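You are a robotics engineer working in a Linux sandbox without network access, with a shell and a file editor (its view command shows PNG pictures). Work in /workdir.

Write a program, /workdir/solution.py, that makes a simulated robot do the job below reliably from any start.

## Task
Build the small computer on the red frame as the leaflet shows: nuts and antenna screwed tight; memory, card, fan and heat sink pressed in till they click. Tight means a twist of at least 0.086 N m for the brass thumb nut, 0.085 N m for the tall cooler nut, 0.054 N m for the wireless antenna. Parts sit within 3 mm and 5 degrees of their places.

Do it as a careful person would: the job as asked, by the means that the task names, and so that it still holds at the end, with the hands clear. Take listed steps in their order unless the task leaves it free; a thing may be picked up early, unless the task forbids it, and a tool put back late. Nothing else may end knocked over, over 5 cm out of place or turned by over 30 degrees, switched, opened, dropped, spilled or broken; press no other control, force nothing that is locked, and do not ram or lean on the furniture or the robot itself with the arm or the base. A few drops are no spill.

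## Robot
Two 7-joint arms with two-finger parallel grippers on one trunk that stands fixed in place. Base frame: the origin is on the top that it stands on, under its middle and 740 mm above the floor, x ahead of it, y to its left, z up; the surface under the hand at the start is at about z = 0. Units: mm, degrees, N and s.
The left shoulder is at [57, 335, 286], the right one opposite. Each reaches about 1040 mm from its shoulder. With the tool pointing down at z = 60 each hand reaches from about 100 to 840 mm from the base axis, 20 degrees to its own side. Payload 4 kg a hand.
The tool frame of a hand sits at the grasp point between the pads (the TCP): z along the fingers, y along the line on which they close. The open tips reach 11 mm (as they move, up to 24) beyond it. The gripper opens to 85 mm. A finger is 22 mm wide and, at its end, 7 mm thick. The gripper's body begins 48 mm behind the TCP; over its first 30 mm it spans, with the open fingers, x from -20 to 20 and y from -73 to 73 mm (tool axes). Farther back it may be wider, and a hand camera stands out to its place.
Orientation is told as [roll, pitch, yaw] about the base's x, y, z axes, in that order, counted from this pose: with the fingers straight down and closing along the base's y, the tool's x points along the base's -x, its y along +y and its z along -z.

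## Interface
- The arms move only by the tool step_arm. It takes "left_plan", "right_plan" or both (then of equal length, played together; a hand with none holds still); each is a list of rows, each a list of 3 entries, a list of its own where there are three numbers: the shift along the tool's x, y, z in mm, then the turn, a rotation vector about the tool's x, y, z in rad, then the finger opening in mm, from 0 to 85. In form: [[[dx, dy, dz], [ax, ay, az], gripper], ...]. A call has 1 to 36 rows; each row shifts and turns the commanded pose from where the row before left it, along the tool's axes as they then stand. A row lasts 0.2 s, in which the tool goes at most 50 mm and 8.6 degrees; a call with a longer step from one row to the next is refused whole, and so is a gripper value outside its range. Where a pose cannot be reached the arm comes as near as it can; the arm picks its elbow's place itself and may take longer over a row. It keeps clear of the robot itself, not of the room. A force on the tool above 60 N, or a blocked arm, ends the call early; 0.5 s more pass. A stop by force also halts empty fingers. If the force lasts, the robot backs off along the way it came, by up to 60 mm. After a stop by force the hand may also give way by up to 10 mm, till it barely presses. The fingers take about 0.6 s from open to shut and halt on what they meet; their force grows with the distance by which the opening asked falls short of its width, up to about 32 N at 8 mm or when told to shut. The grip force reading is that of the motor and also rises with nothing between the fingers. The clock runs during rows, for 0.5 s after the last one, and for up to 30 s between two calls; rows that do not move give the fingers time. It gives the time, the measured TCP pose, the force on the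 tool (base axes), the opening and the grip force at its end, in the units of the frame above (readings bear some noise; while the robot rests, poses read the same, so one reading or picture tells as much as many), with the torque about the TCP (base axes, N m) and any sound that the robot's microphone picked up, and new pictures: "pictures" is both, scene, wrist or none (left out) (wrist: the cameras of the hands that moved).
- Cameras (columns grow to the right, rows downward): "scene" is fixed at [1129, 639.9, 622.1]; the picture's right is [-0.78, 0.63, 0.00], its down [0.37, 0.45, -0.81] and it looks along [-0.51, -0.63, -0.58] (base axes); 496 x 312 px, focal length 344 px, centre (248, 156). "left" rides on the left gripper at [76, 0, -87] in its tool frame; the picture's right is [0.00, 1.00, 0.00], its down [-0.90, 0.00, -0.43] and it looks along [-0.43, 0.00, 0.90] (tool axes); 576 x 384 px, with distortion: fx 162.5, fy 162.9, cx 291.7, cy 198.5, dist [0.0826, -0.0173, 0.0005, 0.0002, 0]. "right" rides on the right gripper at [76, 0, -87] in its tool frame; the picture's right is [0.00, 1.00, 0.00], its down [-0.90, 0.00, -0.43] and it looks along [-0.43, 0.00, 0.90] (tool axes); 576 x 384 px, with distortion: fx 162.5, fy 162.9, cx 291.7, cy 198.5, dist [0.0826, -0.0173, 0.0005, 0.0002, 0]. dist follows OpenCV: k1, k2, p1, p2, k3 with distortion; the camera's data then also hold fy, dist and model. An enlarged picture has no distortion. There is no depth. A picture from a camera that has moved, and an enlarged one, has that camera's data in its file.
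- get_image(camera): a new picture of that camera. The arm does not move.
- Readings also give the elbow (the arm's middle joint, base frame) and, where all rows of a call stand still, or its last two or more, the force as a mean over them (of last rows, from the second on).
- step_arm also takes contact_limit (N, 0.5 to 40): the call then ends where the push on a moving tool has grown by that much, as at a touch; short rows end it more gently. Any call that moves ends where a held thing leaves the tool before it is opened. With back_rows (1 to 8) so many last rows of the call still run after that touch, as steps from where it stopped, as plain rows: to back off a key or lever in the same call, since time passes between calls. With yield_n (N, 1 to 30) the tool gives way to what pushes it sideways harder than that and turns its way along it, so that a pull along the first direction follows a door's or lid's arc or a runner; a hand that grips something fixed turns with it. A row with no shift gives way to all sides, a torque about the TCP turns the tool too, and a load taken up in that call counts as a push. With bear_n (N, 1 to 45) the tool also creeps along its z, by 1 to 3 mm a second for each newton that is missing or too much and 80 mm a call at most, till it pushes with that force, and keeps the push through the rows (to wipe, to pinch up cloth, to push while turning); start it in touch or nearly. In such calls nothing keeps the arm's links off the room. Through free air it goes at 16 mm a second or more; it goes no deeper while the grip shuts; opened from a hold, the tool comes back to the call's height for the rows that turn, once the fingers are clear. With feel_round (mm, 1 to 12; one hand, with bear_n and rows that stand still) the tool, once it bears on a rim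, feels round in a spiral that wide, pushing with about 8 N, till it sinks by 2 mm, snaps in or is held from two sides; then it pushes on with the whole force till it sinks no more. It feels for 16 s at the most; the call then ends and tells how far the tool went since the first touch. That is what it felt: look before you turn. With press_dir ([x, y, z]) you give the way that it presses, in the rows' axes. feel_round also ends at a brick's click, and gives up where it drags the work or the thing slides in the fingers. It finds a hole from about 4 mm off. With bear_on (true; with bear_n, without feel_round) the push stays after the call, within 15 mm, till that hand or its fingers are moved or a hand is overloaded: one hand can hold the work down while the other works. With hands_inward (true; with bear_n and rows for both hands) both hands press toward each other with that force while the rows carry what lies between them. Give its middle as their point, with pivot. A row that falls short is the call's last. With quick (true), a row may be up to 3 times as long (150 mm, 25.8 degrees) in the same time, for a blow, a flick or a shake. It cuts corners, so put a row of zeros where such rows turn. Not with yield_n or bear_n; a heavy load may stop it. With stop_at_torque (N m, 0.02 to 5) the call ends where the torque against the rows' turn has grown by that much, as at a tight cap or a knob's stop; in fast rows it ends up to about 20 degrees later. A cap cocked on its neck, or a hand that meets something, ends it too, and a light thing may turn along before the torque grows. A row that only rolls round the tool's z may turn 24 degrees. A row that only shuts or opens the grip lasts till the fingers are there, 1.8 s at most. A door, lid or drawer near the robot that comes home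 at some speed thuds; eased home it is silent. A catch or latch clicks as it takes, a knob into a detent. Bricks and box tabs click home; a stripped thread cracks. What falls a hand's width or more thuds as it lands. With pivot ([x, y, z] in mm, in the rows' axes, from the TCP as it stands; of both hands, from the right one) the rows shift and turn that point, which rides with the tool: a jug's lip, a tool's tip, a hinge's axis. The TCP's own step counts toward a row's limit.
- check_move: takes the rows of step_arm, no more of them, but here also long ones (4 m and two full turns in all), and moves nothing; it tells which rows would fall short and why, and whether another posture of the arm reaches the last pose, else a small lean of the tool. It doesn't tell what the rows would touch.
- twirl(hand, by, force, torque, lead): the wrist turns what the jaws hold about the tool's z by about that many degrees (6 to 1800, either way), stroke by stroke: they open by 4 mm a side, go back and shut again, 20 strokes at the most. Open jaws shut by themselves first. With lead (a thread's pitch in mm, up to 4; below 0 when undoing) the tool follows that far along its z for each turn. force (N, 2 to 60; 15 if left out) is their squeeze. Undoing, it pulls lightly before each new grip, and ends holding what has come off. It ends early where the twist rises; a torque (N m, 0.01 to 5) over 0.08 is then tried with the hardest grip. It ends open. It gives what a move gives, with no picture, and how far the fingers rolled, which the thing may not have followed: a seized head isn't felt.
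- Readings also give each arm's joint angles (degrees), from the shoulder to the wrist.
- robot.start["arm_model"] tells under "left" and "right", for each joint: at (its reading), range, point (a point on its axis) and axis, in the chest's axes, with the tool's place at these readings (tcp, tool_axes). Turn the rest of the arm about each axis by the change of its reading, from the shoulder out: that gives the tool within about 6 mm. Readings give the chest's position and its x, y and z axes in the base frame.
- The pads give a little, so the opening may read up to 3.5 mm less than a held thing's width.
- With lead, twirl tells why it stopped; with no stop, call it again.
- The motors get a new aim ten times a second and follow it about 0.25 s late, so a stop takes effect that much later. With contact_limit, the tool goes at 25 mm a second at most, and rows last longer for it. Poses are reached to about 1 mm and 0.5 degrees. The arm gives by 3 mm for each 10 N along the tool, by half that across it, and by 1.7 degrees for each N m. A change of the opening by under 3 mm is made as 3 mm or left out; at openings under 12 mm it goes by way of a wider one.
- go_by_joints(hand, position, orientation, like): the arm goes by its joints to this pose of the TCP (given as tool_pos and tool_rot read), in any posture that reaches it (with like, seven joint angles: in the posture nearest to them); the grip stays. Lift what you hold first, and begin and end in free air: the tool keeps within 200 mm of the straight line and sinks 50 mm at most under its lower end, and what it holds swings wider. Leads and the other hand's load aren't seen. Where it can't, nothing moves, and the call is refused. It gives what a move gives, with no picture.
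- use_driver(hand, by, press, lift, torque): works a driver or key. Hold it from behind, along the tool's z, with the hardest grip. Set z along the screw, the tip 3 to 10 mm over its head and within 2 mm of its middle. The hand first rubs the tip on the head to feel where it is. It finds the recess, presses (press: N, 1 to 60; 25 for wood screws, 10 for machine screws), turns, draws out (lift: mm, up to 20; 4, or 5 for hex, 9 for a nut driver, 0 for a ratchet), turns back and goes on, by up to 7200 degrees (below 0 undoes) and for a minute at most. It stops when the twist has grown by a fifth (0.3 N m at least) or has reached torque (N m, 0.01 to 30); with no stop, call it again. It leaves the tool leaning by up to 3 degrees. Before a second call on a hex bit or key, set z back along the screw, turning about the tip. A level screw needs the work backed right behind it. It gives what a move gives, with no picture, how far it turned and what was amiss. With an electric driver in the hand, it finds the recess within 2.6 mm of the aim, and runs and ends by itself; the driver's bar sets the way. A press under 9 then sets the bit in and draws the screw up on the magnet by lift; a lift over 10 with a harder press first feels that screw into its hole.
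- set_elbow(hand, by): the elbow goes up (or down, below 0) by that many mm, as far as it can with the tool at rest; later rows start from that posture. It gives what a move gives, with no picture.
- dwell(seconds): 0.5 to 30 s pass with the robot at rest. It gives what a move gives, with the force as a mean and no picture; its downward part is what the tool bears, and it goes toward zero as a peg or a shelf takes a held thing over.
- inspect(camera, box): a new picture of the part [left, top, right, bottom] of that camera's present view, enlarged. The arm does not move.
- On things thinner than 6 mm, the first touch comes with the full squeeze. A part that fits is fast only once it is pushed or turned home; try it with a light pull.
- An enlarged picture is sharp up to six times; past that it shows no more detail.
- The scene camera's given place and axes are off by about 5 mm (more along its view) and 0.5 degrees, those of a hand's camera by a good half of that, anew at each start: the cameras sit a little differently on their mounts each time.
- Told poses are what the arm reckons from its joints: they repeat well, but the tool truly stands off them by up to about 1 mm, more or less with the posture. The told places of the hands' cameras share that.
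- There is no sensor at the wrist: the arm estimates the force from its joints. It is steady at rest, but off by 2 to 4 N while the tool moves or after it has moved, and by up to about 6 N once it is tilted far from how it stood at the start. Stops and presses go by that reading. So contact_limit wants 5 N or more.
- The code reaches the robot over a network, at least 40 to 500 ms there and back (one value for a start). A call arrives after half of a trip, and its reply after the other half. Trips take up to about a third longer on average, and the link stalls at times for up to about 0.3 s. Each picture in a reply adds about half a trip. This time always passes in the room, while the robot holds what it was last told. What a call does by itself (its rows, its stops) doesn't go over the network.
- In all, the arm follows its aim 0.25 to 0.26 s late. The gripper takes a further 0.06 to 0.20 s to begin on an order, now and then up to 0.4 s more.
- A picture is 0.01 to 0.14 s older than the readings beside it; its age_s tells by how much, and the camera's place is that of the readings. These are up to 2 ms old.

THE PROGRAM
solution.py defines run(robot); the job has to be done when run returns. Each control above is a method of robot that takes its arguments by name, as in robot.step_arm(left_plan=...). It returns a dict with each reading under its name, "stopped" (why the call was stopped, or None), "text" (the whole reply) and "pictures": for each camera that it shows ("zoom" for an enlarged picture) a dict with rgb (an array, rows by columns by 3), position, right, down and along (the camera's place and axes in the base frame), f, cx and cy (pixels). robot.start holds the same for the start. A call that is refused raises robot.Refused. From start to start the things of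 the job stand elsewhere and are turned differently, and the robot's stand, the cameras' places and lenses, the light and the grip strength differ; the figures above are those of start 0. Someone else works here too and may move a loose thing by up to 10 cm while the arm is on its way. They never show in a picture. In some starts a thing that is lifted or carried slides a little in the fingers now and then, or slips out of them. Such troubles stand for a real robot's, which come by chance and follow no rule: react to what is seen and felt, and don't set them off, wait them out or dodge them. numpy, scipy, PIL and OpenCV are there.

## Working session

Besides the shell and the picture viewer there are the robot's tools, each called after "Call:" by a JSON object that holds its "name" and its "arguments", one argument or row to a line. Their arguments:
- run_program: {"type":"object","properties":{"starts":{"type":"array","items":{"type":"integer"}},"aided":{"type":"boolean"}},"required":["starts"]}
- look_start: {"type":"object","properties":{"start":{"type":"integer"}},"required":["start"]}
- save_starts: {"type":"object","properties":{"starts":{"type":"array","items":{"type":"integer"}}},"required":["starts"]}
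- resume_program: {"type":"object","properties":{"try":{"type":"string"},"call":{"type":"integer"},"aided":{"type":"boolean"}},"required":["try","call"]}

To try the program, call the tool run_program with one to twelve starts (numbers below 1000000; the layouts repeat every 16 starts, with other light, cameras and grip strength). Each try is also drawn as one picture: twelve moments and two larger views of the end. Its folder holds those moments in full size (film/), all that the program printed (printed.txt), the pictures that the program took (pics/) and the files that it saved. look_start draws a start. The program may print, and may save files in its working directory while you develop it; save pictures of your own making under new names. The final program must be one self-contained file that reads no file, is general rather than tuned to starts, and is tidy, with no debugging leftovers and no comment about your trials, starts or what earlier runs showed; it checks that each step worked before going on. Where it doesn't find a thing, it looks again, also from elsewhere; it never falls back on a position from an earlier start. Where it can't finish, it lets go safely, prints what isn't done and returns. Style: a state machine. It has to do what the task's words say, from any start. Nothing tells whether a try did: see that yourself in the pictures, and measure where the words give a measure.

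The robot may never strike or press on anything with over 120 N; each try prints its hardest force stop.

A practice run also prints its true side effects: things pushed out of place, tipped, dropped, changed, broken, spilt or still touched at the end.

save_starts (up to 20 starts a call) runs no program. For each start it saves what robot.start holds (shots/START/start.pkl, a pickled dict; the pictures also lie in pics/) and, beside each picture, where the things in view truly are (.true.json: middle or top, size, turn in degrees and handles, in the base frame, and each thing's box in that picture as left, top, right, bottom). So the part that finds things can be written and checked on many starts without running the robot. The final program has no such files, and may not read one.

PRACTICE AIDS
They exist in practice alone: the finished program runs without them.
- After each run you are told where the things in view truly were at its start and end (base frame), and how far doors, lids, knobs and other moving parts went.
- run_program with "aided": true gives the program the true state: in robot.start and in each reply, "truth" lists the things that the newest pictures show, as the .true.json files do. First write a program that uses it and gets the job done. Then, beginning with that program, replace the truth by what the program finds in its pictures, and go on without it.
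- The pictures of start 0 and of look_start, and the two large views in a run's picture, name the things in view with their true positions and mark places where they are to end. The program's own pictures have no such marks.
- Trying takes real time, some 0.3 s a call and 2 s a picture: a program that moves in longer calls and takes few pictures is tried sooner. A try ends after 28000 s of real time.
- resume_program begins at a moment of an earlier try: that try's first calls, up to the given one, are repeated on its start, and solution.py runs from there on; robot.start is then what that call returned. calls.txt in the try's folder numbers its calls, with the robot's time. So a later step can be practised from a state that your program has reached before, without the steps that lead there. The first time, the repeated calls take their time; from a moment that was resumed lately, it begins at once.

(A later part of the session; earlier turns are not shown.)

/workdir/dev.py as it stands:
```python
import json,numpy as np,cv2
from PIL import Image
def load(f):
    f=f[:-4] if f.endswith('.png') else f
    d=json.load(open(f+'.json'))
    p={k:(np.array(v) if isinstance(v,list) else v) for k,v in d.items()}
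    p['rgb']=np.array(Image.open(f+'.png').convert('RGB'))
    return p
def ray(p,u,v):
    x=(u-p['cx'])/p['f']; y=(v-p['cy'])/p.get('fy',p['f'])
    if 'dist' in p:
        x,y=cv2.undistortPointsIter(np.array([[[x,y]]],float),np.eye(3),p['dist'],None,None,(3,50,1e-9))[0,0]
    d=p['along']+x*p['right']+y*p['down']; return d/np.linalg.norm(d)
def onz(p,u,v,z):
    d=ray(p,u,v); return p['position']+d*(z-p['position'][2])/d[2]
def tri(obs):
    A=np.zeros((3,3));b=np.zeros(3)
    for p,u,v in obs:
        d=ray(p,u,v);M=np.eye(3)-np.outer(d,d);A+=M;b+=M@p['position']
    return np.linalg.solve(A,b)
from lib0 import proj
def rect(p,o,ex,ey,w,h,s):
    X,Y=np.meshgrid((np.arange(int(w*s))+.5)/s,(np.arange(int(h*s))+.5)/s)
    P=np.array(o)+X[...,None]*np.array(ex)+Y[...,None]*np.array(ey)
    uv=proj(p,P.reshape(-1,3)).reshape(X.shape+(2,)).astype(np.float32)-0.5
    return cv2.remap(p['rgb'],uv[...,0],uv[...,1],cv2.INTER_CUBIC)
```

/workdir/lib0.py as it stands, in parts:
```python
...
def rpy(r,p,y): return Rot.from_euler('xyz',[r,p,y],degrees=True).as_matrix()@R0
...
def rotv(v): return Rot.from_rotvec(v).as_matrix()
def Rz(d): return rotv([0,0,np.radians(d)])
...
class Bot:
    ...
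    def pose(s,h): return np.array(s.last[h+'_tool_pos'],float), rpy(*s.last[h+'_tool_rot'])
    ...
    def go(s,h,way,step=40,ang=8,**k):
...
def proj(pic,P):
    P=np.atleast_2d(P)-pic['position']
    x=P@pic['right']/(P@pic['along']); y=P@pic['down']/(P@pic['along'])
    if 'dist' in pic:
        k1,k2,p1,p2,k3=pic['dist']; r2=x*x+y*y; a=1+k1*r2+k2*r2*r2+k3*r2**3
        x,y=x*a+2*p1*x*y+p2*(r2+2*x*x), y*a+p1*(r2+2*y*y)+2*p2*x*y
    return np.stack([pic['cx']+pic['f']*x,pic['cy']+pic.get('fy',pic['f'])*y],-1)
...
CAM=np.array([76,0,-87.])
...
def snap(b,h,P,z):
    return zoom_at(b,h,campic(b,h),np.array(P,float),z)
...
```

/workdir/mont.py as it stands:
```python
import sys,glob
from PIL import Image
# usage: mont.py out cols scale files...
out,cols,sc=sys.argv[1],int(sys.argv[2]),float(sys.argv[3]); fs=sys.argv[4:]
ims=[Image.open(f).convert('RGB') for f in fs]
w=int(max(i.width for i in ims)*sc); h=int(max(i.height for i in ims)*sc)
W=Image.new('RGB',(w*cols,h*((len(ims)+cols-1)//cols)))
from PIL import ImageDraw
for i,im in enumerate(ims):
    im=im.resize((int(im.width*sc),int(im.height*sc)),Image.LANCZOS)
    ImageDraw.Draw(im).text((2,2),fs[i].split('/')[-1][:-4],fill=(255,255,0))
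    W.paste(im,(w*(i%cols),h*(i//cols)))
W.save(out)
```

```bash
cd /workdir; d=$(ls -d runs/*|tail -1); python3 -c "
import pickle,numpy as np
np.set_printoptions(precision=1,suppress=True)
for t,c,p,r,f,j,tm in pickle.load(open('$d/L.pkl','rb')):
    print(t,*['%.1f'%x for x in c],'|',*['%.1f'%x for x in np.array(p)-c-[700,-100,150]],'|',*['%.1f'%x for x in np.array(r)+[0,0,90]],'|',*f)
"
```

```text
0 0.0 0.0 0.0 | 0.1 -0.1 -0.4 | 0.0 0.0 -0.1 | 0.6 1.2 2.2
A 0.3 0.0 0.0 | 0.3 0.9 -0.4 | -0.1 0.0 -0.1 | -0.5 0.6 3.3
A 0.6 0.0 0.0 | 0.1 0.7 -0.4 | -0.1 0.0 -0.1 | -0.4 0.5 3.2
A 0.9 0.0 0.0 | -0.2 0.7 -0.4 | -0.1 0.0 -0.1 | -0.4 0.5 3.4
A 1.2 0.0 0.0 | 0.2 -0.1 -0.4 | -0.1 0.0 -0.1 | -0.3 1.2 2.8
A 1.5 0.0 0.0 | -0.1 0.1 -0.4 | -0.1 0.0 -0.1 | -0.3 1.4 2.8
A 1.8 0.0 0.0 | 0.2 0.8 -0.2 | -0.1 0.0 -0.1 | -0.9 1.9 2.1
A 2.1 0.0 0.0 | -0.1 0.9 -0.5 | -0.1 0.0 -0.1 | -0.7 1.6 2.0
A 2.4 0.0 0.0 | 0.4 0.1 -0.2 | 0.0 0.0 -0.1 | -1.2 1.2 1.4
A 2.7 0.0 0.0 | 0.0 0.2 -0.3 | -0.1 0.0 -0.1 | -1.2 1.3 1.6
A 3.0 0.0 0.0 | -0.3 0.3 -0.3 | -0.1 0.0 -0.1 | -1.2 1.1 1.5
A 3.3 0.0 0.0 | -0.6 0.3 -0.3 | -0.1 0.0 -0.1 | -1.1 1.2 1.6
A 3.6 0.0 0.0 | 0.4 0.4 -0.5 | 0.0 0.0 -0.1 | -0.4 0.1 1.4
A 3.3 0.0 0.0 | 0.6 0.3 -0.6 | 0.0 0.0 -0.1 | -0.5 0.2 1.4
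A 3.0 0.0 0.0 | -0.5 0.2 -0.5 | -0.1 0.0 -0.1 | -0.2 1.8 2.6
A 2.7 0.0 0.0 | 0.0 0.3 -0.4 | -0.1 0.0 -0.1 | -0.1 1.9 2.6
A 2.4 0.0 0.0 | 0.3 0.3 -0.4 | -0.1 0.0 -0.1 | -0.1 2.0 2.5
A 2.1 0.0 0.0 | 0.6 0.3 -0.4 | -0.1 0.0 -0.1 | -0.2 1.9 2.5
A 1.8 0.0 0.0 | -0.1 1.0 -0.6 | -0.1 0.0 -0.1 | 0.9 0.6 2.5
A 1.5 0.0 0.0 | 0.3 0.9 -0.5 | -0.1 0.0 -0.1 | 0.8 0.6 2.5
A 1.2 0.0 0.0 | 0.2 0.0 -0.4 | 0.0 0.0 -0.1 | 1.0 0.7 2.8
A 0.9 0.0 0.0 | 0.4 0.1 -0.3 | 0.0 0.0 -0.1 | 0.9 0.8 3.1
A 0.6 0.0 0.0 | 0.7 0.1 -0.4 | -0.1 0.0 -0.1 | 1.0 0.8 3.0
A 0.3 0.0 0.0 | 0.1 1.0 -0.7 | 0.0 0.0 -0.1 | 0.9 0.6 3.3
A -0.0 -0.0 0.0 | 0.5 0.9 -0.7 | -0.1 0.0 -0.1 | 0.6 0.8 3.3
B -0.0 -0.0 -0.3 | 0.5 0.9 -0.4 | -0.1 0.0 -0.1 | 0.9 0.6 3.3
B -0.0 -0.0 -0.6 | 0.5 0.9 -0.1 | -0.1 0.0 -0.1 | 0.9 0.7 3.2
B -0.0 -0.0 -0.9 | 0.0 0.4 -0.5 | 0.0 0.0 -0.2 | 0.7 1.5 3.1
B -0.0 -0.0 -1.2 | -0.2 0.7 -0.5 | -0.1 0.0 -0.1 | 0.4 0.9 1.9
B -0.0 -0.0 -1.5 | -0.2 0.7 -0.1 | -0.1 0.0 -0.1 | 0.6 0.9 2.0
B -0.0 -0.0 -1.8 | -0.2 0.8 -0.7 | -0.1 0.0 -0.1 | 0.4 1.2 2.8
B -0.0 -0.0 -2.1 | -0.2 0.8 -0.4 | -0.1 0.0 -0.1 | 0.6 1.3 2.9
B -0.0 -0.0 -2.4 | -0.2 0.8 -0.1 | -0.1 0.0 -0.1 | 0.4 1.1 2.9
B -0.0 -0.0 -2.7 | -0.2 0.8 0.2 | -0.1 0.0 -0.1 | 0.5 1.2 2.7
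B -0.0 -0.0 -3.0 | 0.0 0.6 -0.7 | -0.1 0.0 -0.1 | -0.7 1.6 3.0
B -0.0 -0.0 -3.3 | 0.1 0.6 -0.2 | -0.1 0.0 -0.1 | -0.7 1.6 3.3
B -0.0 -0.0 -3.6 | 0.1 0.6 0.1 | -0.1 0.0 -0.1 | -0.7 1.6 3.0
B -0.0 -0.0 -3.3 | 0.1 0.6 -0.2 | -0.1 0.0 -0.1 | -0.7 1.5 3.1
B -0.0 -0.0 -3.0 | 0.1 0.6 -0.5 | -0.1 0.0 -0.1 | -0.8 1.7 3.0
B -0.0 -0.0 -2.7 | 0.1 0.7 -0.8 | -0.1 0.0 -0.1 | -0.6 1.5 3.0
B -0.0 -0.0 -2.4 | -0.1 0.6 -0.3 | 0.0 0.0 -0.1 | -0.3 0.7 2.8
B -0.0 -0.0 -2.1 | -0.1 0.6 -0.5 | 0.0 0.0 -0.1 | -0.4 0.7 2.8
B -0.0 -0.0 -1.8 | -0.1 0.6 -0.9 | -0.1 0.0 -0.1 | -0.4 0.8 3.0
B -0.0 -0.0 -1.5 | 0.0 0.6 -0.2 | 0.0 0.0 -0.1 | -0.4 0.2 2.9
B -0.0 -0.0 -1.2 | 0.0 0.6 -0.5 | 0.0 0.0 -0.1 | -0.3 -0.1 2.7
B -0.0 -0.0 -0.9 | 0.0 0.6 -0.8 | -0.1 0.0 -0.1 | -0.5 0.3 2.8
B -0.0 -0.0 -0.6 | -0.1 0.6 -1.0 | -0.1 0.0 -0.1 | -0.3 0.4 2.5
B -0.0 -0.0 -0.3 | -0.1 0.5 -0.5 | 0.0 0.0 -0.1 | -1.0 0.4 2.3
B -0.0 -0.0 0.0 | -0.1 0.5 -0.9 | -0.1 0.0 -0.1 | -1.0 0.2 2.1
C -0.0 -0.0 0.0 | -0.3 0.2 -0.7 | 0.0 0.0 -0.2 | 0.2 0.2 3.6
C -0.0 -0.0 0.0 | 0.7 0.5 0.0 | -0.1 0.0 -0.2 | 0.5 0.1 1.8
C -0.0 -0.0 0.0 | 0.4 0.4 -0.9 | -0.1 0.0 -0.1 | 0.9 0.9 2.2
C -0.0 -0.0 0.0 | 0.0 0.0 0.0 | 0.0 0.0 -0.1 | 1.1 0.1 2.6
D 0.3 0.0 0.0 | -0.1 0.0 -0.3 | 0.0 0.0 -0.1 | -0.9 0.3 4.2
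D 0.6 0.0 0.0 | 0.2 0.7 -0.4 | -0.1 0.0 -0.1 | 0.6 1.9 3.1
D 0.9 0.0 0.0 | 0.1 -0.1 -0.6 | -0.1 0.0 -0.1 | 0.9 -0.1 1.1
D 1.2 0.0 0.0 | 0.3 0.4 -0.4 | -0.1 0.0 -0.1 | 0.2 -0.3 1.7
D 1.5 0.0 0.0 | 0.2 0.3 0.0 | -0.1 0.0 -0.1 | 1.1 1.7 3.9
D 1.8 0.0 0.0 | -0.3 0.1 -0.2 | -0.1 0.0 -0.1 | -1.0 -0.1 2.5
E 1.8 0.3 0.0 | 0.0 0.6 -0.4 | -0.1 0.0 -0.1 | 1.3 0.1 1.9
E 1.8 0.6 0.0 | 0.1 -0.4 -0.9 | -0.1 -0.1 -0.2 | 0.0 1.5 2.3
E 1.8 0.9 0.0 | -0.1 0.6 -0.3 | -0.1 -0.1 -0.1 | 0.2 0.8 2.8
E 1.8 1.2 0.0 | -0.2 0.5 -1.1 | -0.1 0.0 -0.1 | 0.0 0.5 2.1
E 1.8 1.5 0.0 | -0.1 0.5 -0.8 | -0.1 0.0 -0.1 | 0.7 0.2 3.1
E 1.8 1.8 0.0 | -0.3 0.1 -1.0 | -0.1 -0.1 -0.1 | 0.7 1.0 2.3
F 1.5 1.8 0.0 | 0.1 0.3 -0.2 | -0.1 0.0 -0.1 | 0.4 1.7 2.5
F 1.2 1.8 0.0 | 0.1 -0.1 -0.7 | -0.1 0.0 -0.1 | 0.6 -0.1 4.4
F 0.9 1.8 0.0 | -0.1 0.9 -0.2 | -0.1 0.0 -0.1 | 0.5 0.6 2.3
F 0.6 1.8 0.0 | -0.1 0.8 -0.3 | -0.1 0.0 -0.1 | 1.0 0.5 1.9
F 0.3 1.8 0.0 | 0.1 0.5 -0.3 | 0.0 0.0 -0.1 | 0.7 -0.9 3.4
F -0.0 1.8 0.0 | 0.3 0.5 -0.5 | -0.1 0.0 -0.1 | 0.1 0.5 2.6
G -0.0 1.8 -6.0 | 0.3 0.3 -0.5 | -0.1 0.0 -0.1 | -1.0 0.0 4.5
G -0.0 1.8 -12.0 | 0.1 0.4 -0.8 | -0.1 0.0 -0.1 | 0.8 -0.1 3.3
G -0.0 1.8 -18.0 | -0.1 0.4 -0.3 | -0.1 0.0 -0.1 | 0.9 1.3 2.9
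G -0.0 1.8 -24.0 | 0.0 0.3 -0.9 | -0.1 0.0 -0.1 | -0.5 0.1 2.5
G -0.0 1.8 -30.0 | 0.0 0.6 -0.9 | -0.1 0.0 -0.1 | 1.2 0.4 3.4
G -0.0 1.8 -36.0 | 0.2 0.4 -0.7 | -0.1 0.0 -0.1 | 0.7 -1.1 3.6
H -0.0 1.8 -42.0 | 0.4 0.4 -0.5 | -0.1 0.0 -0.1 | 0.8 0.6 2.9
H -0.0 1.8 -48.0 | -0.1 0.4 -0.5 | -0.1 0.0 -0.1 | 0.7 1.7 2.8
H -0.0 1.8 -54.0 | 0.4 0.5 -0.6 | -0.1 0.0 -0.1 | 0.6 0.9 3.4
H -0.0 1.8 -60.0 | 0.3 0.8 -0.8 | -0.1 0.0 -0.1 | 0.8 0.9 3.2
I -0.0 1.8 -60.0 | 0.4 0.8 -0.5 | -0.1 0.0 -0.1 | 0.4 0.8 3.2
I -0.0 1.8 -60.0 | 0.4 0.8 -0.5 | -0.1 0.0 -0.1 | 0.6 0.9 3.4
I -0.0 1.8 -60.0 | 0.4 0.8 -0.5 | -0.1 0.0 -0.1 | 0.6 0.8 3.3
```

```bash
cd /workdir; python3 -c "
from dev import *
import pickle
np.set_printoptions(precision=1,suppress=True)
d='runs/005_start0/pics/'
a=load(d+'026_zoom'); c=load(d+'030_zoom')
print('corners',onz(a,683-576,684-384,10),onz(a,946-576,683-384,10))
print('posts',onz(a,655-576,486-384,18),onz(a,706-576,662-384,18),onz(a,917-576,662-384,18),onz(c,347,995-768,18),onz(c,128,1066-768,18))
print('psu',onz(c,62,914-768,16),onz(c,243,916-768,16),onz(c,238,773-768,16))
print('bays',onz(c,297,932-768,26),onz(c,368,932-768,26))
for i in range(16):
    s=pickle.load(open(f'shots/{i}/start.pkl','rb'))
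    m=s['arm_model']
    ch=np.array(s['chest position'])
    out=[]
    for h in ('left','right'):
        P=np.array(m[h]['point']); 
        R=np.array(m[h]['tool_axes']); p=s['pictures'][h]
        from lib0 import rpy
        Q=rpy(*s[h+'_tool_rot'])
        out+=[P[0]+ch,s[h+'_tool_pos'],s[h+'_tool_rot'][2],Q.T@(p['position']-s[h+'_tool_pos']),np.degrees(np.arcsin((Q.T@p['along'])[0])).round(1),p['f']]
    print(i,*out, s['pictures']['scene']['f'],s['pictures']['scene']['position'],p['rgb'].shape)
print(np.linalg.norm(np.diff(P,axis=0),axis=1),np.linalg.norm(P[-1]-m[h]['tcp']))
"
```

```text
corners [ 588.5 -156.8   10. ] [ 785.3 -157.4   10. ]
posts [609.8 -37.5  18. ] [ 614.1 -137.5   18. ] [ 761.  -138.6   18. ] [760.9  10.5  18. ] [611.2 -36.6  18. ]
psu [593.3  54.1  16. ] [697.3  53.3  16. ] [698.7 113.1  16. ]
bays [728.3  44.5  26. ] [768.2  44.6  26. ]
0 [ 60.2 330.2 157.3] [469.9, 273.1, 329.5] 0.0 [ 76.3   0.  -87.4] -25.4 162.5 [  60.2 -329.8  157.3] [444.2, -118.5, 336.0] -0.2 [ 76.6   0.6 -85.9] -25.4 162.5 343.8 [1129.   639.9  622.1] (384, 576, 3)
1 [ 60.1 330.  157.6] [457.5, 293.0, 324.4] 0.0 [ 76.1   0.1 -87.5] -25.4 162.5 [  60.1 -330.   157.6] [368.8, -76.5, 349.8] 0.0 [ 75.7  -0.6 -86.1] -25.5 162.5 354.0 [858.4 862.  637.4] (384, 576, 3)
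2 [ 60.  329.8 157.4] [407.2, 215.1, 342.8] 0.0 [ 76.4   0.  -86.9] -25.6 162.5 [  60.  -330.2  157.4] [432.5, -155.6, 329.9] -0.1 [ 76.5   0.9 -86.1] -25.7 162.5 406.9 [ 992.8  706.4 1098. ] (384, 576, 3)
3 [ 60.1 330.  157.5] [474.0, 265.5, 320.0] 0.0 [ 76.2  -0.1 -87.4] -25.5 162.5 [  60.1 -330.   157.5] [367.5, -81.3, 331.1] 0.0 [ 77.1   0.3 -86. ] -25.5 162.5 328.3 [ 993.1 -685.8  658.1] (384, 576, 3)
4 [ 60.1 330.1 157.4] [472.2, 268.2, 269.5] -0.1 [ 76.3   0.2 -87.6] -25.5 162.5 [  60.1 -329.9  157.4] [446.0, -109.1, 267.5] 0.2 [ 77.2  -0.7 -86. ] -25.6 162.5 428.6 [1234.1  784.   881.4] (384, 576, 3)
5 [ 59.8 330.2 157.5] [463.2, 283.7, 276.3] 0.0 [ 76.5  -0.3 -87.3] -25.4 162.5 [  59.8 -329.8  157.5] [441.8, -125.0, 337.9] 0.1 [ 76.9   0.6 -86.3] -25.5 162.5 331.6 [1076.9  649.7  657.1] (384, 576, 3)
6 [ 59.9 330.2 157.5] [415.5, 196.5, 343.9] 0.0 [ 76.5   0.  -87.2] -25.5 162.5 [  59.9 -329.8  157.5] [502.2, -207.3, 282.4] 0.0 [ 76.6   0.6 -86.1] -25.5 162.5 291.6 [ 908.5 -525.5  910.7] (384, 576, 3)
7 [ 60.  330.2 157.5] [494.5, 335.5, 334.1] 0.1 [ 76.2  -0.  -87. ] -25.6 162.5 [  60.  -329.8  157.5] [535.8, -89.2, 261.3] -0.1 [ 76.9   0.3 -86. ] -25.6 162.5 428.6 [1232.9  958.3  801.6] (384, 576, 3)
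8 [ 60.1 329.9 157.6] [456.6, 294.2, 274.7] 0.1 [ 75.7  -0.  -87.3] -25.5 162.5 [  60.1 -330.1  157.6] [432.7, -156.2, 303.3] 0.0 [ 76.8  -0.6 -86.1] -25.6 162.5 307.7 [ 941.2 -575.2  814.5] (384, 576, 3)
9 [ 60.  329.9 157.6] [475.0, 262.4, 268.3] -0.1 [ 76.3   0.3 -87. ] -25.5 162.5 [  60.  -330.1  157.6] [427.6, -169.1, 323.1] 0.0 [ 76.9   0.2 -86.1] -25.5 162.5 304.8 [835.9 644.6 754.4] (384, 576, 3)
10 [ 60.2 330.1 157.5] [411.3, 204.6, 302.1] -0.1 [ 76.4   0.2 -87. ] -25.4 162.5 [  60.2 -329.9  157.5] [426.5, -173.1, 258.4] 0.0 [ 76.1  -0.4 -85.8] -25.4 162.5 305.0 [ 789.1 -546.5  910.5] (384, 576, 3)
11 [ 60.  330.1 157.7] [455.9, 296.2, 331.6] 0.0 [ 76.5   0.4 -87.4] -25.6 162.5 [  60.  -329.9  157.7] [442.6, -124.2, 305.6] 0.1 [ 76.1  -0.9 -86.2] -25.5 162.5 348.0 [989.3 758.  707.6] (384, 576, 3)
12 [ 60.1 330.  157.5] [532.0, 393.8, 287.2] 0.1 [ 76.6  -0.  -87.1] -25.5 162.5 [  60.1 -330.   157.5] [370.9, -62.5, 306.3] 0.0 [ 76.5   0.6 -86.2] -25.5 162.5 428.6 [ 945.8 -657.1 1151.4] (384, 576, 3)
13 [ 60.  329.9 157.7] [480.0, 255.7, 294.6] 0.2 [ 76.6   0.1 -87.3] -25.6 162.5 [  60.  -330.1  157.7] [449.2, -98.5, 285.3] 0.1 [ 75.7   0.3 -86.4] -25.5 162.5 311.8 [766.8 780.1 714.2] (384, 576, 3)
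14 [ 60.1 330.1 157.6] [452.7, 300.8, 350.3] 0.0 [ 76.2   0.1 -87.3] -25.3 162.5 [  60.1 -329.9  157.6] [433.7, -152.7, 295.6] 0.1 [ 75.9  -0.6 -86. ] -25.4 162.5 356.7 [1067.7  727.9  637.9] (384, 576, 3)
15 [ 60.  330.2 157.5] [524.4, 267.5, 250.2] 0.1 [ 76.2   0.1 -87. ] -25.5 162.5 [  60.  -329.8  157.5] [454.7, -66.4, 286.1] 0.0 [ 75.6   0.2 -86. ] -25.5 162.5 388.7 [1136.2  630.7  628. ] (384, 576, 3)
[128.4 210.4 210.6 208.6 106.  167.5] 142.0
```

```bash
cd /workdir; cat > solution.py <<'EOF'
import sys; sys.path.insert(0,'/workdir')
from lib0 import *
import pickle
def run(robot):
    b=Bot(robot)
    D=[]
    def shot(h,P,z,tag):
        p=snap(b,h,P,z); D.append((tag,h,b.pose(h),p))
    def look(h,yaw,P,z,back,zs,tag,tilt=0):
        Q=Rz(yaw)@rpy(0,-tilt,0); c=np.array([P[0],P[1],z+87])-Rz(yaw)@[back,0,0]
        b.go(h,[(c-Q@CAM,Q,85)])
        for zz in zs: shot(h,P,zz,tag)
    b.go('left',[([470,450,330],rpy(0,0,90),85)])
    b.go('right',[([560,-200,330],rpy(0,0,-90),85)])
    for yaw in (-45,-90,-135,-180,-225,-270):
        look('right',yaw,[625,-295,28],150,40,[1.8],'board')
        for dx,dy in ((-40,-40),(40,-40),(40,40),(-40,40)):
            if yaw%90==0: shot('right',[625+dx,-295+dy,28],3.5,'boardz')
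    for yaw in (-270,-180,-90):
        look('right',yaw,[465,-380,20],110,60,[4],'cooler')
    look('right',-90,[357,-145,8],130,40,[2.5],'card')
    b.go('right',[([500,-145,150],rpy(0,0,-180),85)])
    look('right',-180,[357,-145,8],130,90,[2.5],'card')
    shot('right',[435,-75,8],3,'holder')
    for yaw in (-180,-135,-90):
        look('right',yaw,[587,-15,10],170,50,[1.4],'frame')
        for P in ([514,-137,20],[510,-37,20],[661,-138,20],[661,10,20]): shot('right',P,6,'post')
    b.go('right',[([450,-400,300],rpy(0,0,-90),85)])
    for yaw in (90,180,270):
        look('left',yaw,[587,70,10],150,50,[1.5],'frame')
        shot('left',[650,80,20],4,'bay'); shot('left',[545,80,20],3.5,'psurim')
    for yaw in (270,180,90):
        look('left',yaw,[635,200,25],130,70,[3],'mem')
        shot('left',[680,370,19],6,'cpu'); shot('left',[650,300,30],3.5,'psu')
    for yaw in (90,180):
        look('left',yaw,[440,75,25],140,100,[5],'tall')
        look('left',yaw,[495,375,35],140,120,[5],'ant')
        shot('left',[440,305,50],3,'drive')
    b.go('left',[([500,200,300],rpy(0,0,180),85)])
    look('right',-270,[500,100,340],270,300,[],'g',tilt=0)
    b.go('left',[([500,50,200],rpy(0,0,180),85)])
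    for yaw,g in ((90,85),(90,20),(180,20)):
        b.go('left',[([500,50,200],rpy(0,0,yaw),g)]*3)
        shot('right',[500,50,260],2,'grip')
        shot('right',[500,50,200],5,'grip')
    pickle.dump(D,open('D.pkl','wb'))
EOF
```

```text
(no output)
```

Call:
{"name": "run_program", "arguments": {
  "starts": [4],
  "aided": true
}}

```text
start 4: the program ran to its end; ended at 117 s after 103 calls; force stops 0; side effects: none; picture: runs/008_start4/film.png
truly, at the start (base frame, mm): small power supply middle [650.0, 300.0, 26.0], turned 90.0 degrees; mini motherboard middle [625.0, -295.0, 46.0], turned 90.0 degrees; processor chip middle [680.0, 370.0, 19.0], turned 90.0 degrees; copper cooler block middle [465.0, -380.0, 19.0], turned 90.0 degrees; storage drive middle [440.0, 200.0, 56.0], turned 90.0 degrees; storage drive middle [440.0, 305.0, 56.0], turned 90.0 degrees; brass thumb nut middle [574.0, 320.0, 14.0], turned 83.0 degrees; brass thumb nut middle [715.0, 129.0, 14.0], turned 87.0 degrees; tall cooler nut middle [435.0, 45.0, 25.0], turned 90.0 degrees; tall cooler nut middle [435.0, 105.0, 25.0], turned 90.0 degrees; memory module middle [635.0, 180.0, 25.0], turned 90.0 degrees; memory module middle [635.0, 225.0, 25.0], turned 90.0 degrees; cooler fan middle [419.0, -279.0, 14.0], turned 58.0 degrees; chipset heat sink middle [578.0, -188.0, 15.0], turned 142.0 degrees; slim graphics card middle [357.0, -145.0, 8.0], turned -83.0 degrees; wireless antenna middle [495.0, 375.0, 35.0], turned 90.0 degrees
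truly, at the end (base frame, mm): small power supply middle [650.0, 300.0, 26.0], turned 90.0 degrees; mini motherboard middle [625.0, -295.0, 46.0], turned 90.0 degrees; processor chip middle [680.0, 370.0, 19.0], turned 90.0 degrees; copper cooler block middle [465.0, -380.0, 19.0], turned 90.0 degrees; storage drive middle [440.0, 200.0, 56.0], turned 90.0 degrees; storage drive middle [440.0, 305.0, 56.0], turned 90.0 degrees; brass thumb nut middle [574.0, 320.0, 14.0], turned 83.0 degrees; brass thumb nut middle [715.0, 129.0, 14.0], turned 87.0 degrees; tall cooler nut middle [435.0, 45.0, 25.0], turned 90.0 degrees; tall cooler nut middle [435.0, 105.0, 25.0], turned 90.0 degrees; memory module middle [635.0, 180.0, 25.0], turned 90.0 degrees; memory module middle [635.0, 225.0, 25.0], turned 90.0 degrees; cooler fan middle [419.0, -279.0, 14.0], turned 58.0 degrees; chipset heat sink middle [578.0, -188.0, 15.0], turned 142.0 degrees; slim graphics card middle [357.0, -145.0, 8.0], turned -83.0 degrees; wireless antenna middle [495.0, 375.0, 35.0], turned 90.0 degrees
```

```bash
cd /workdir; d=$(ls -d runs/*|tail -1); echo $d; python3 -c "
import pickle
from PIL import Image
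D=pickle.load(open('$d/D.pkl','rb'))
import os; os.makedirs('v/D',exist_ok=True)
for i,(t,h,pose,p) in enumerate(D): Image.fromarray(p['rgb']).save(f'v/D/{i:02d}_{t}.png')
print(len(D))
"; fs=(v/D/*.png); python3 mont.py v/a.png 6 0.55 ${fs[@]:22:60}
```

```text
runs/008_start4
69
```

View /workdir/v/a.png

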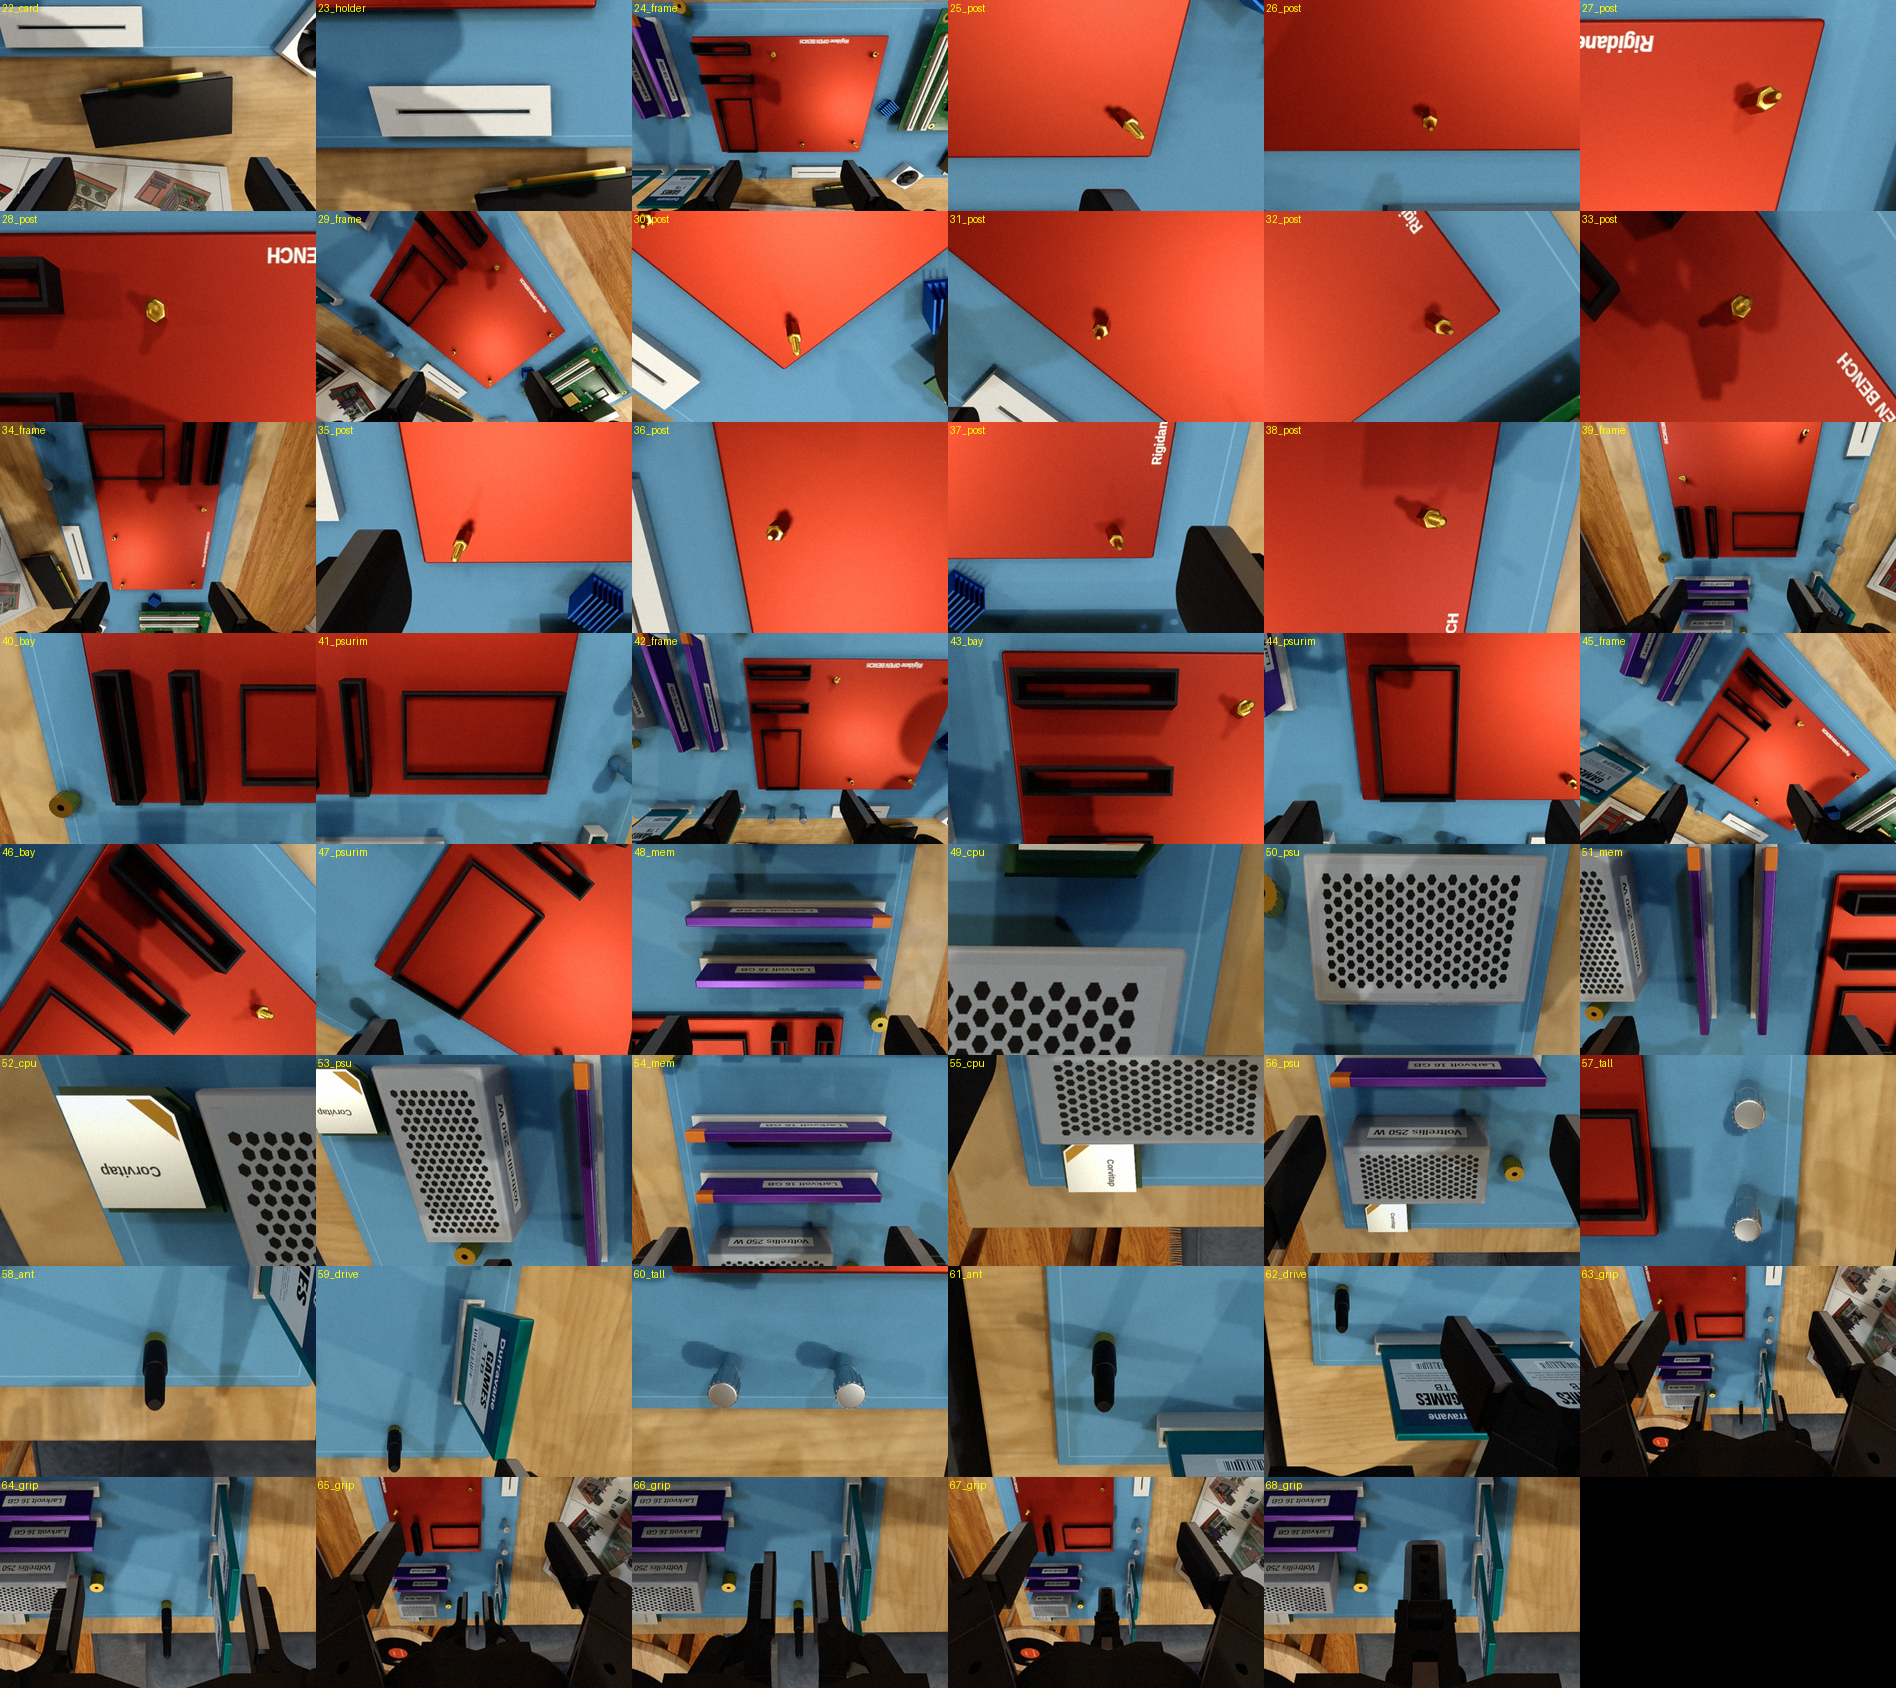

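```bash
cd /workdir; cat > ba.py <<'EOF'
from dev import *
from lib0 import *
import pickle
from scipy.optimize import least_squares
np.set_printoptions(precision=2,suppress=True,linewidth=150)
D=pickle.load(open('runs/008_start4/D.pkl','rb'))
def corr(p,m,e=np.zeros(6)):
    C=np.stack([p['right'],p['down'],p['along']],1); U,_,V=np.linalg.svd(C); C=U@V
    q=dict(p); q['position']=p['position']+C@m[:3]+e[:3]; C=rotv(e[3:])@C@rotv(m[3:6])
    q['right'],q['down'],q['along']=C.T; return q
if __name__=='__main__':
    idx=[i for i,d in enumerate(D) if d[0] in('board','boardz')]
    s=4; o=np.array([525,-395,27.6])
    sift=cv2.SIFT_create(contrastThreshold=0.015)
    F={}
    for i in idx:
        im=rect(D[i][3],o,[1,0,0],[0,1,0],200,200,s)
        g=cv2.cvtColor(im,cv2.COLOR_RGB2GRAY); m=cv2.erode((im.sum(2)>0).astype(np.uint8),np.ones((15,15)))
        hsv=cv2.cvtColor(im,cv2.COLOR_RGB2HSV); gr=cv2.blur(((hsv[...,0]>45)&(hsv[...,0]<90)&(hsv[...,1]>70)).astype(np.float32),(25,25))>0.75
        k,d=sift.detectAndCompute(g,(m*gr).astype(np.uint8))
        P=o+np.array([[(x.pt[0]+.25)/s,(x.pt[1]+.25)/s,0] for x in k]); F[i]=(P,d,proj(D[i][3],P))
    M=[]
    for a in idx:
        for b in idx:
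            if a<b:
                dist=np.linalg.norm(F[a][0][:,None]-F[b][0][None],axis=2); dd=np.linalg.norm(F[a][1][:,None]-F[b][1][None],axis=2); dd[dist>10]=1e9
                j=dd.argmin(1); ok=dd.min(1)<170
                if ok.sum()>8:
                    v=F[b][0][j[ok]]-F[a][0][ok]; good=np.linalg.norm(v-np.median(v,0),axis=1)<1.0
                    if good.sum()>6: M.append((a,b,F[a][2][ok][good],F[b][2][j[ok]][good]))
    print(len(M),sum(len(m[2]) for m in M))
    def onp(p,uv,z):
        d=p['along']+((uv[:,0:1]-p['cx'])/p['f'])*p['right']+((uv[:,1:2]-p['cy'])/p['f'])*p['down']
        return p['position']+d*((z-p['position'][2])/d[:,2:])
    poses=sorted({tuple(D[i][2][0]) for i in idx}); pid={i:poses.index(tuple(D[i][2][0])) for i in idx}
    for w in (100,0.5):
        def res(x):
            E=x[6:].reshape(-1,6); C={i:corr(D[i][3],x[:6]*[1,1,1,.005,.005,.005],E[pid[i]]*[1,1,1,.002,.002,.002]) for i in idx}
            return np.concatenate([(onp(C[a],u,27.6)-onp(C[b],v,27.6))[:,:2].ravel() for a,b,u,v in M]+[x[6:]*w,x[:6]*.01])
        r=least_squares(res,np.zeros(6+6*len(poses)),loss='soft_l1',f_scale=.2)
        print(r.x[:6]*[1,1,1,.286,.286,.286],np.median(abs(r.fun))); print(r.x[6:].reshape(-1,6))
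    E=r.x[6:].reshape(-1,6)
    pickle.dump((r.x[:6]*[1,1,1,.005,.005,.005],{i:E[pid[i]]*[1,1,1,.002,.002,.002] for i in idx}),open('cal4.pkl','wb'))
    ims=[rect(corr(D[i][3],r.x[:6]*[1,1,1,.005,.005,.005],E[pid[i]]*[1,1,1,.002,.002,.002]),o,[0,1,0],[1,0,0],200,200,6) for i in idx]
    A=np.array(ims,float); A[A.sum(3)==0]=np.nan
    im=np.nan_to_num(np.nanmedian(A,0)).astype(np.uint8)
    for k in range(0,200,10):
        im[k*6,::4]=(255,0,255); im[::4,k*6]=(255,0,255)
        cv2.putText(im,str(k-100),(k*6+2,12),0,.4,(255,255,0)); cv2.putText(im,str(k-100),(0,k*6+12),0,.4,(255,255,0))
    Image.fromarray(im).save('v/a.png')
EOF
python3 ba.py 2>&1 | grep -v Warn
```

```text
  im=np.nan_to_num(np.nanmedian(A,0)).astype(np.uint8)
152 9236
[ -1.05 -13.5   55.73   0.16   0.76  -1.96] 0.04527208284360995
[[-0.17 -0.    0.21 -0.    0.    0.  ]
 [ 0.04 -0.    0.   -0.   -0.   -0.  ]
 [-0.52 -0.   -0.   -0.    0.   -0.  ]
 [ 0.06  0.   -0.    0.   -0.    0.  ]
 [ 0.41  0.    0.    0.   -0.   -0.  ]
 [-0.03  0.42 -0.    0.    0.    0.  ]]
[  0.1  -53.42 205.57  21.03 -21.17  84.06] 0.021776212714939902
[[-0.27 -0.02  0.8  -0.01  0.06 -0.02]
 [ 0.47 -0.41  0.52 -0.   -0.   -0.  ]
 [-1.82 -0.79 -0.22 -0.    0.   -0.  ]
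 [ 0.36  0.03 -0.39  0.03  0.04  0.01]
 [ 0.91  0.33 -0.07 -0.04  0.03  0.01]
 [-0.53  1.09 -0.59 -0.    0.    0.  ]]
```

View /workdir/v/a.png

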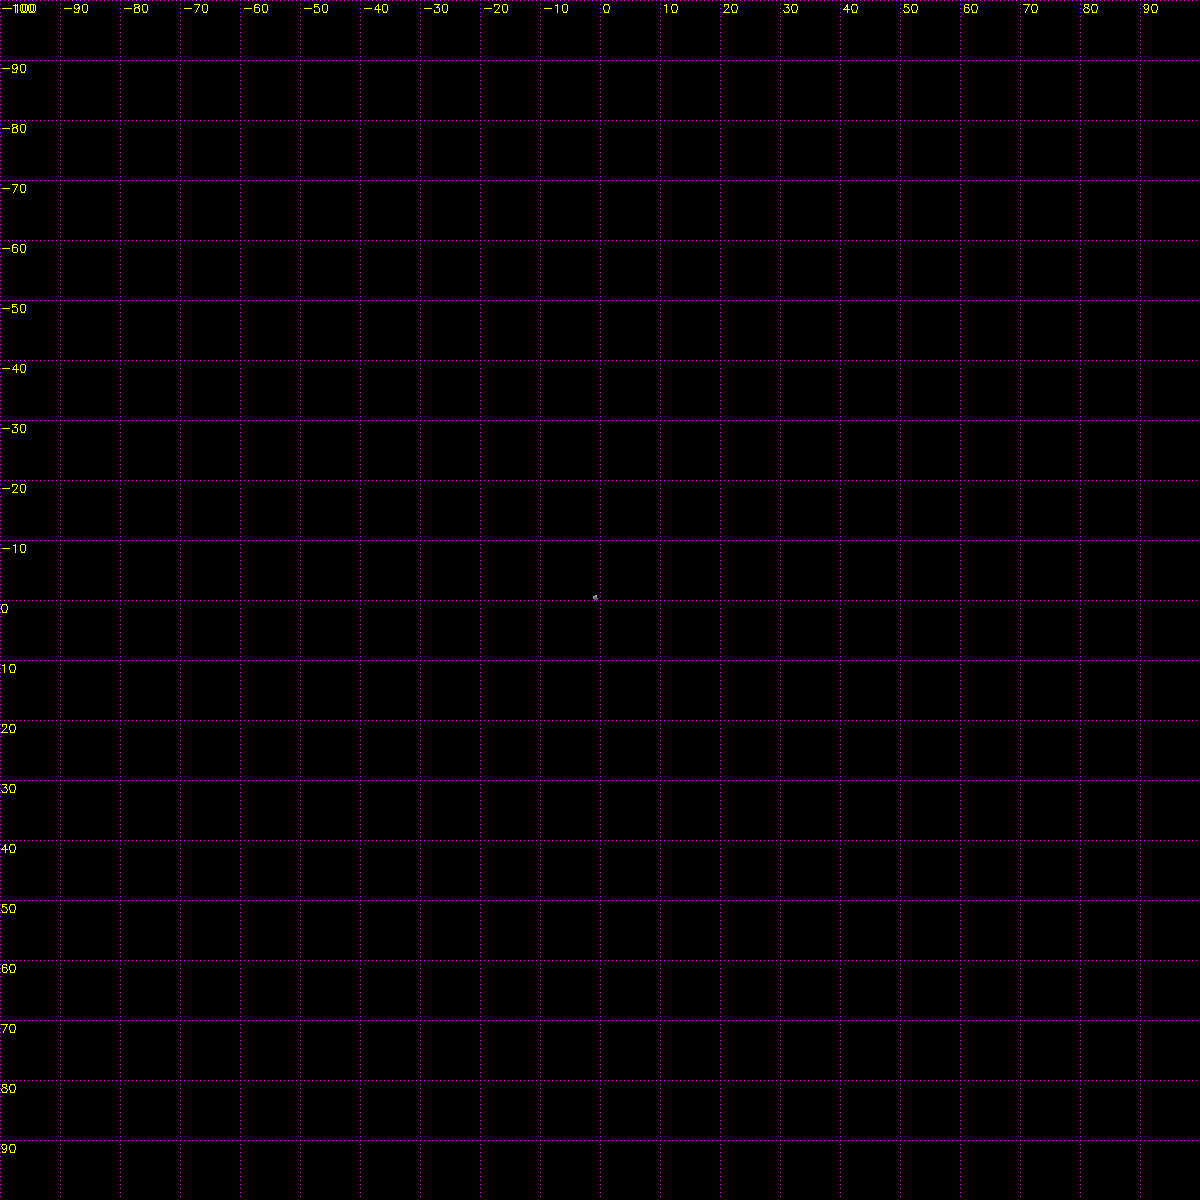

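```bash
cd /workdir; python3 - <<'EOF'
s=open('ba.py').read()
s=s.replace("(onp(C[a],u,27.6)-onp(C[b],v,27.6))[:,:2].ravel()","((proj(C[b],onp(C[a],u,27.6))-v)*220/C[b]['f']).ravel()").replace("x[:6]*.01]","x[:6]*[.1,.1,.1,.3,.3,.3]]")
open('ba.py','w').write(s)
EOF
python3 ba.py 2>&1 | grep -v Warn
```

```text
152 9236
[ 3.16  1.38 -0.05  0.15 -2.25  4.51] 0.06260123415527263
[[-0.12 -0.04  0.   -0.    0.    0.  ]
 [-0.    0.12 -0.    0.    0.   -0.  ]
 [ 0.    0.   -0.    0.   -0.    0.  ]
 [-0.01 -0.   -0.   -0.    0.    0.  ]
 [ 0.19 -0.01  0.   -0.   -0.   -0.  ]
 [ 0.    0.1  -0.    0.   -0.    0.  ]]
[ -0.35   4.63 -12.4    0.15  -0.07  -0.01] 0.06058554947087074
[[-0.12 -0.13  0.14 -0.01 -0.23 -0.02]
 [-0.04  0.14  0.09 -0.33 -0.16 -0.28]
 [ 0.01  0.15 -0.08 -0.04 -0.17  0.03]
 [-0.06  0.02  0.   -0.45  0.02  0.27]
 [ 0.14 -0.26  0.15 -0.12 -0.34 -0.08]
 [ 0.07  0.06 -0.22 -0.25 -0.19  0.08]]
```

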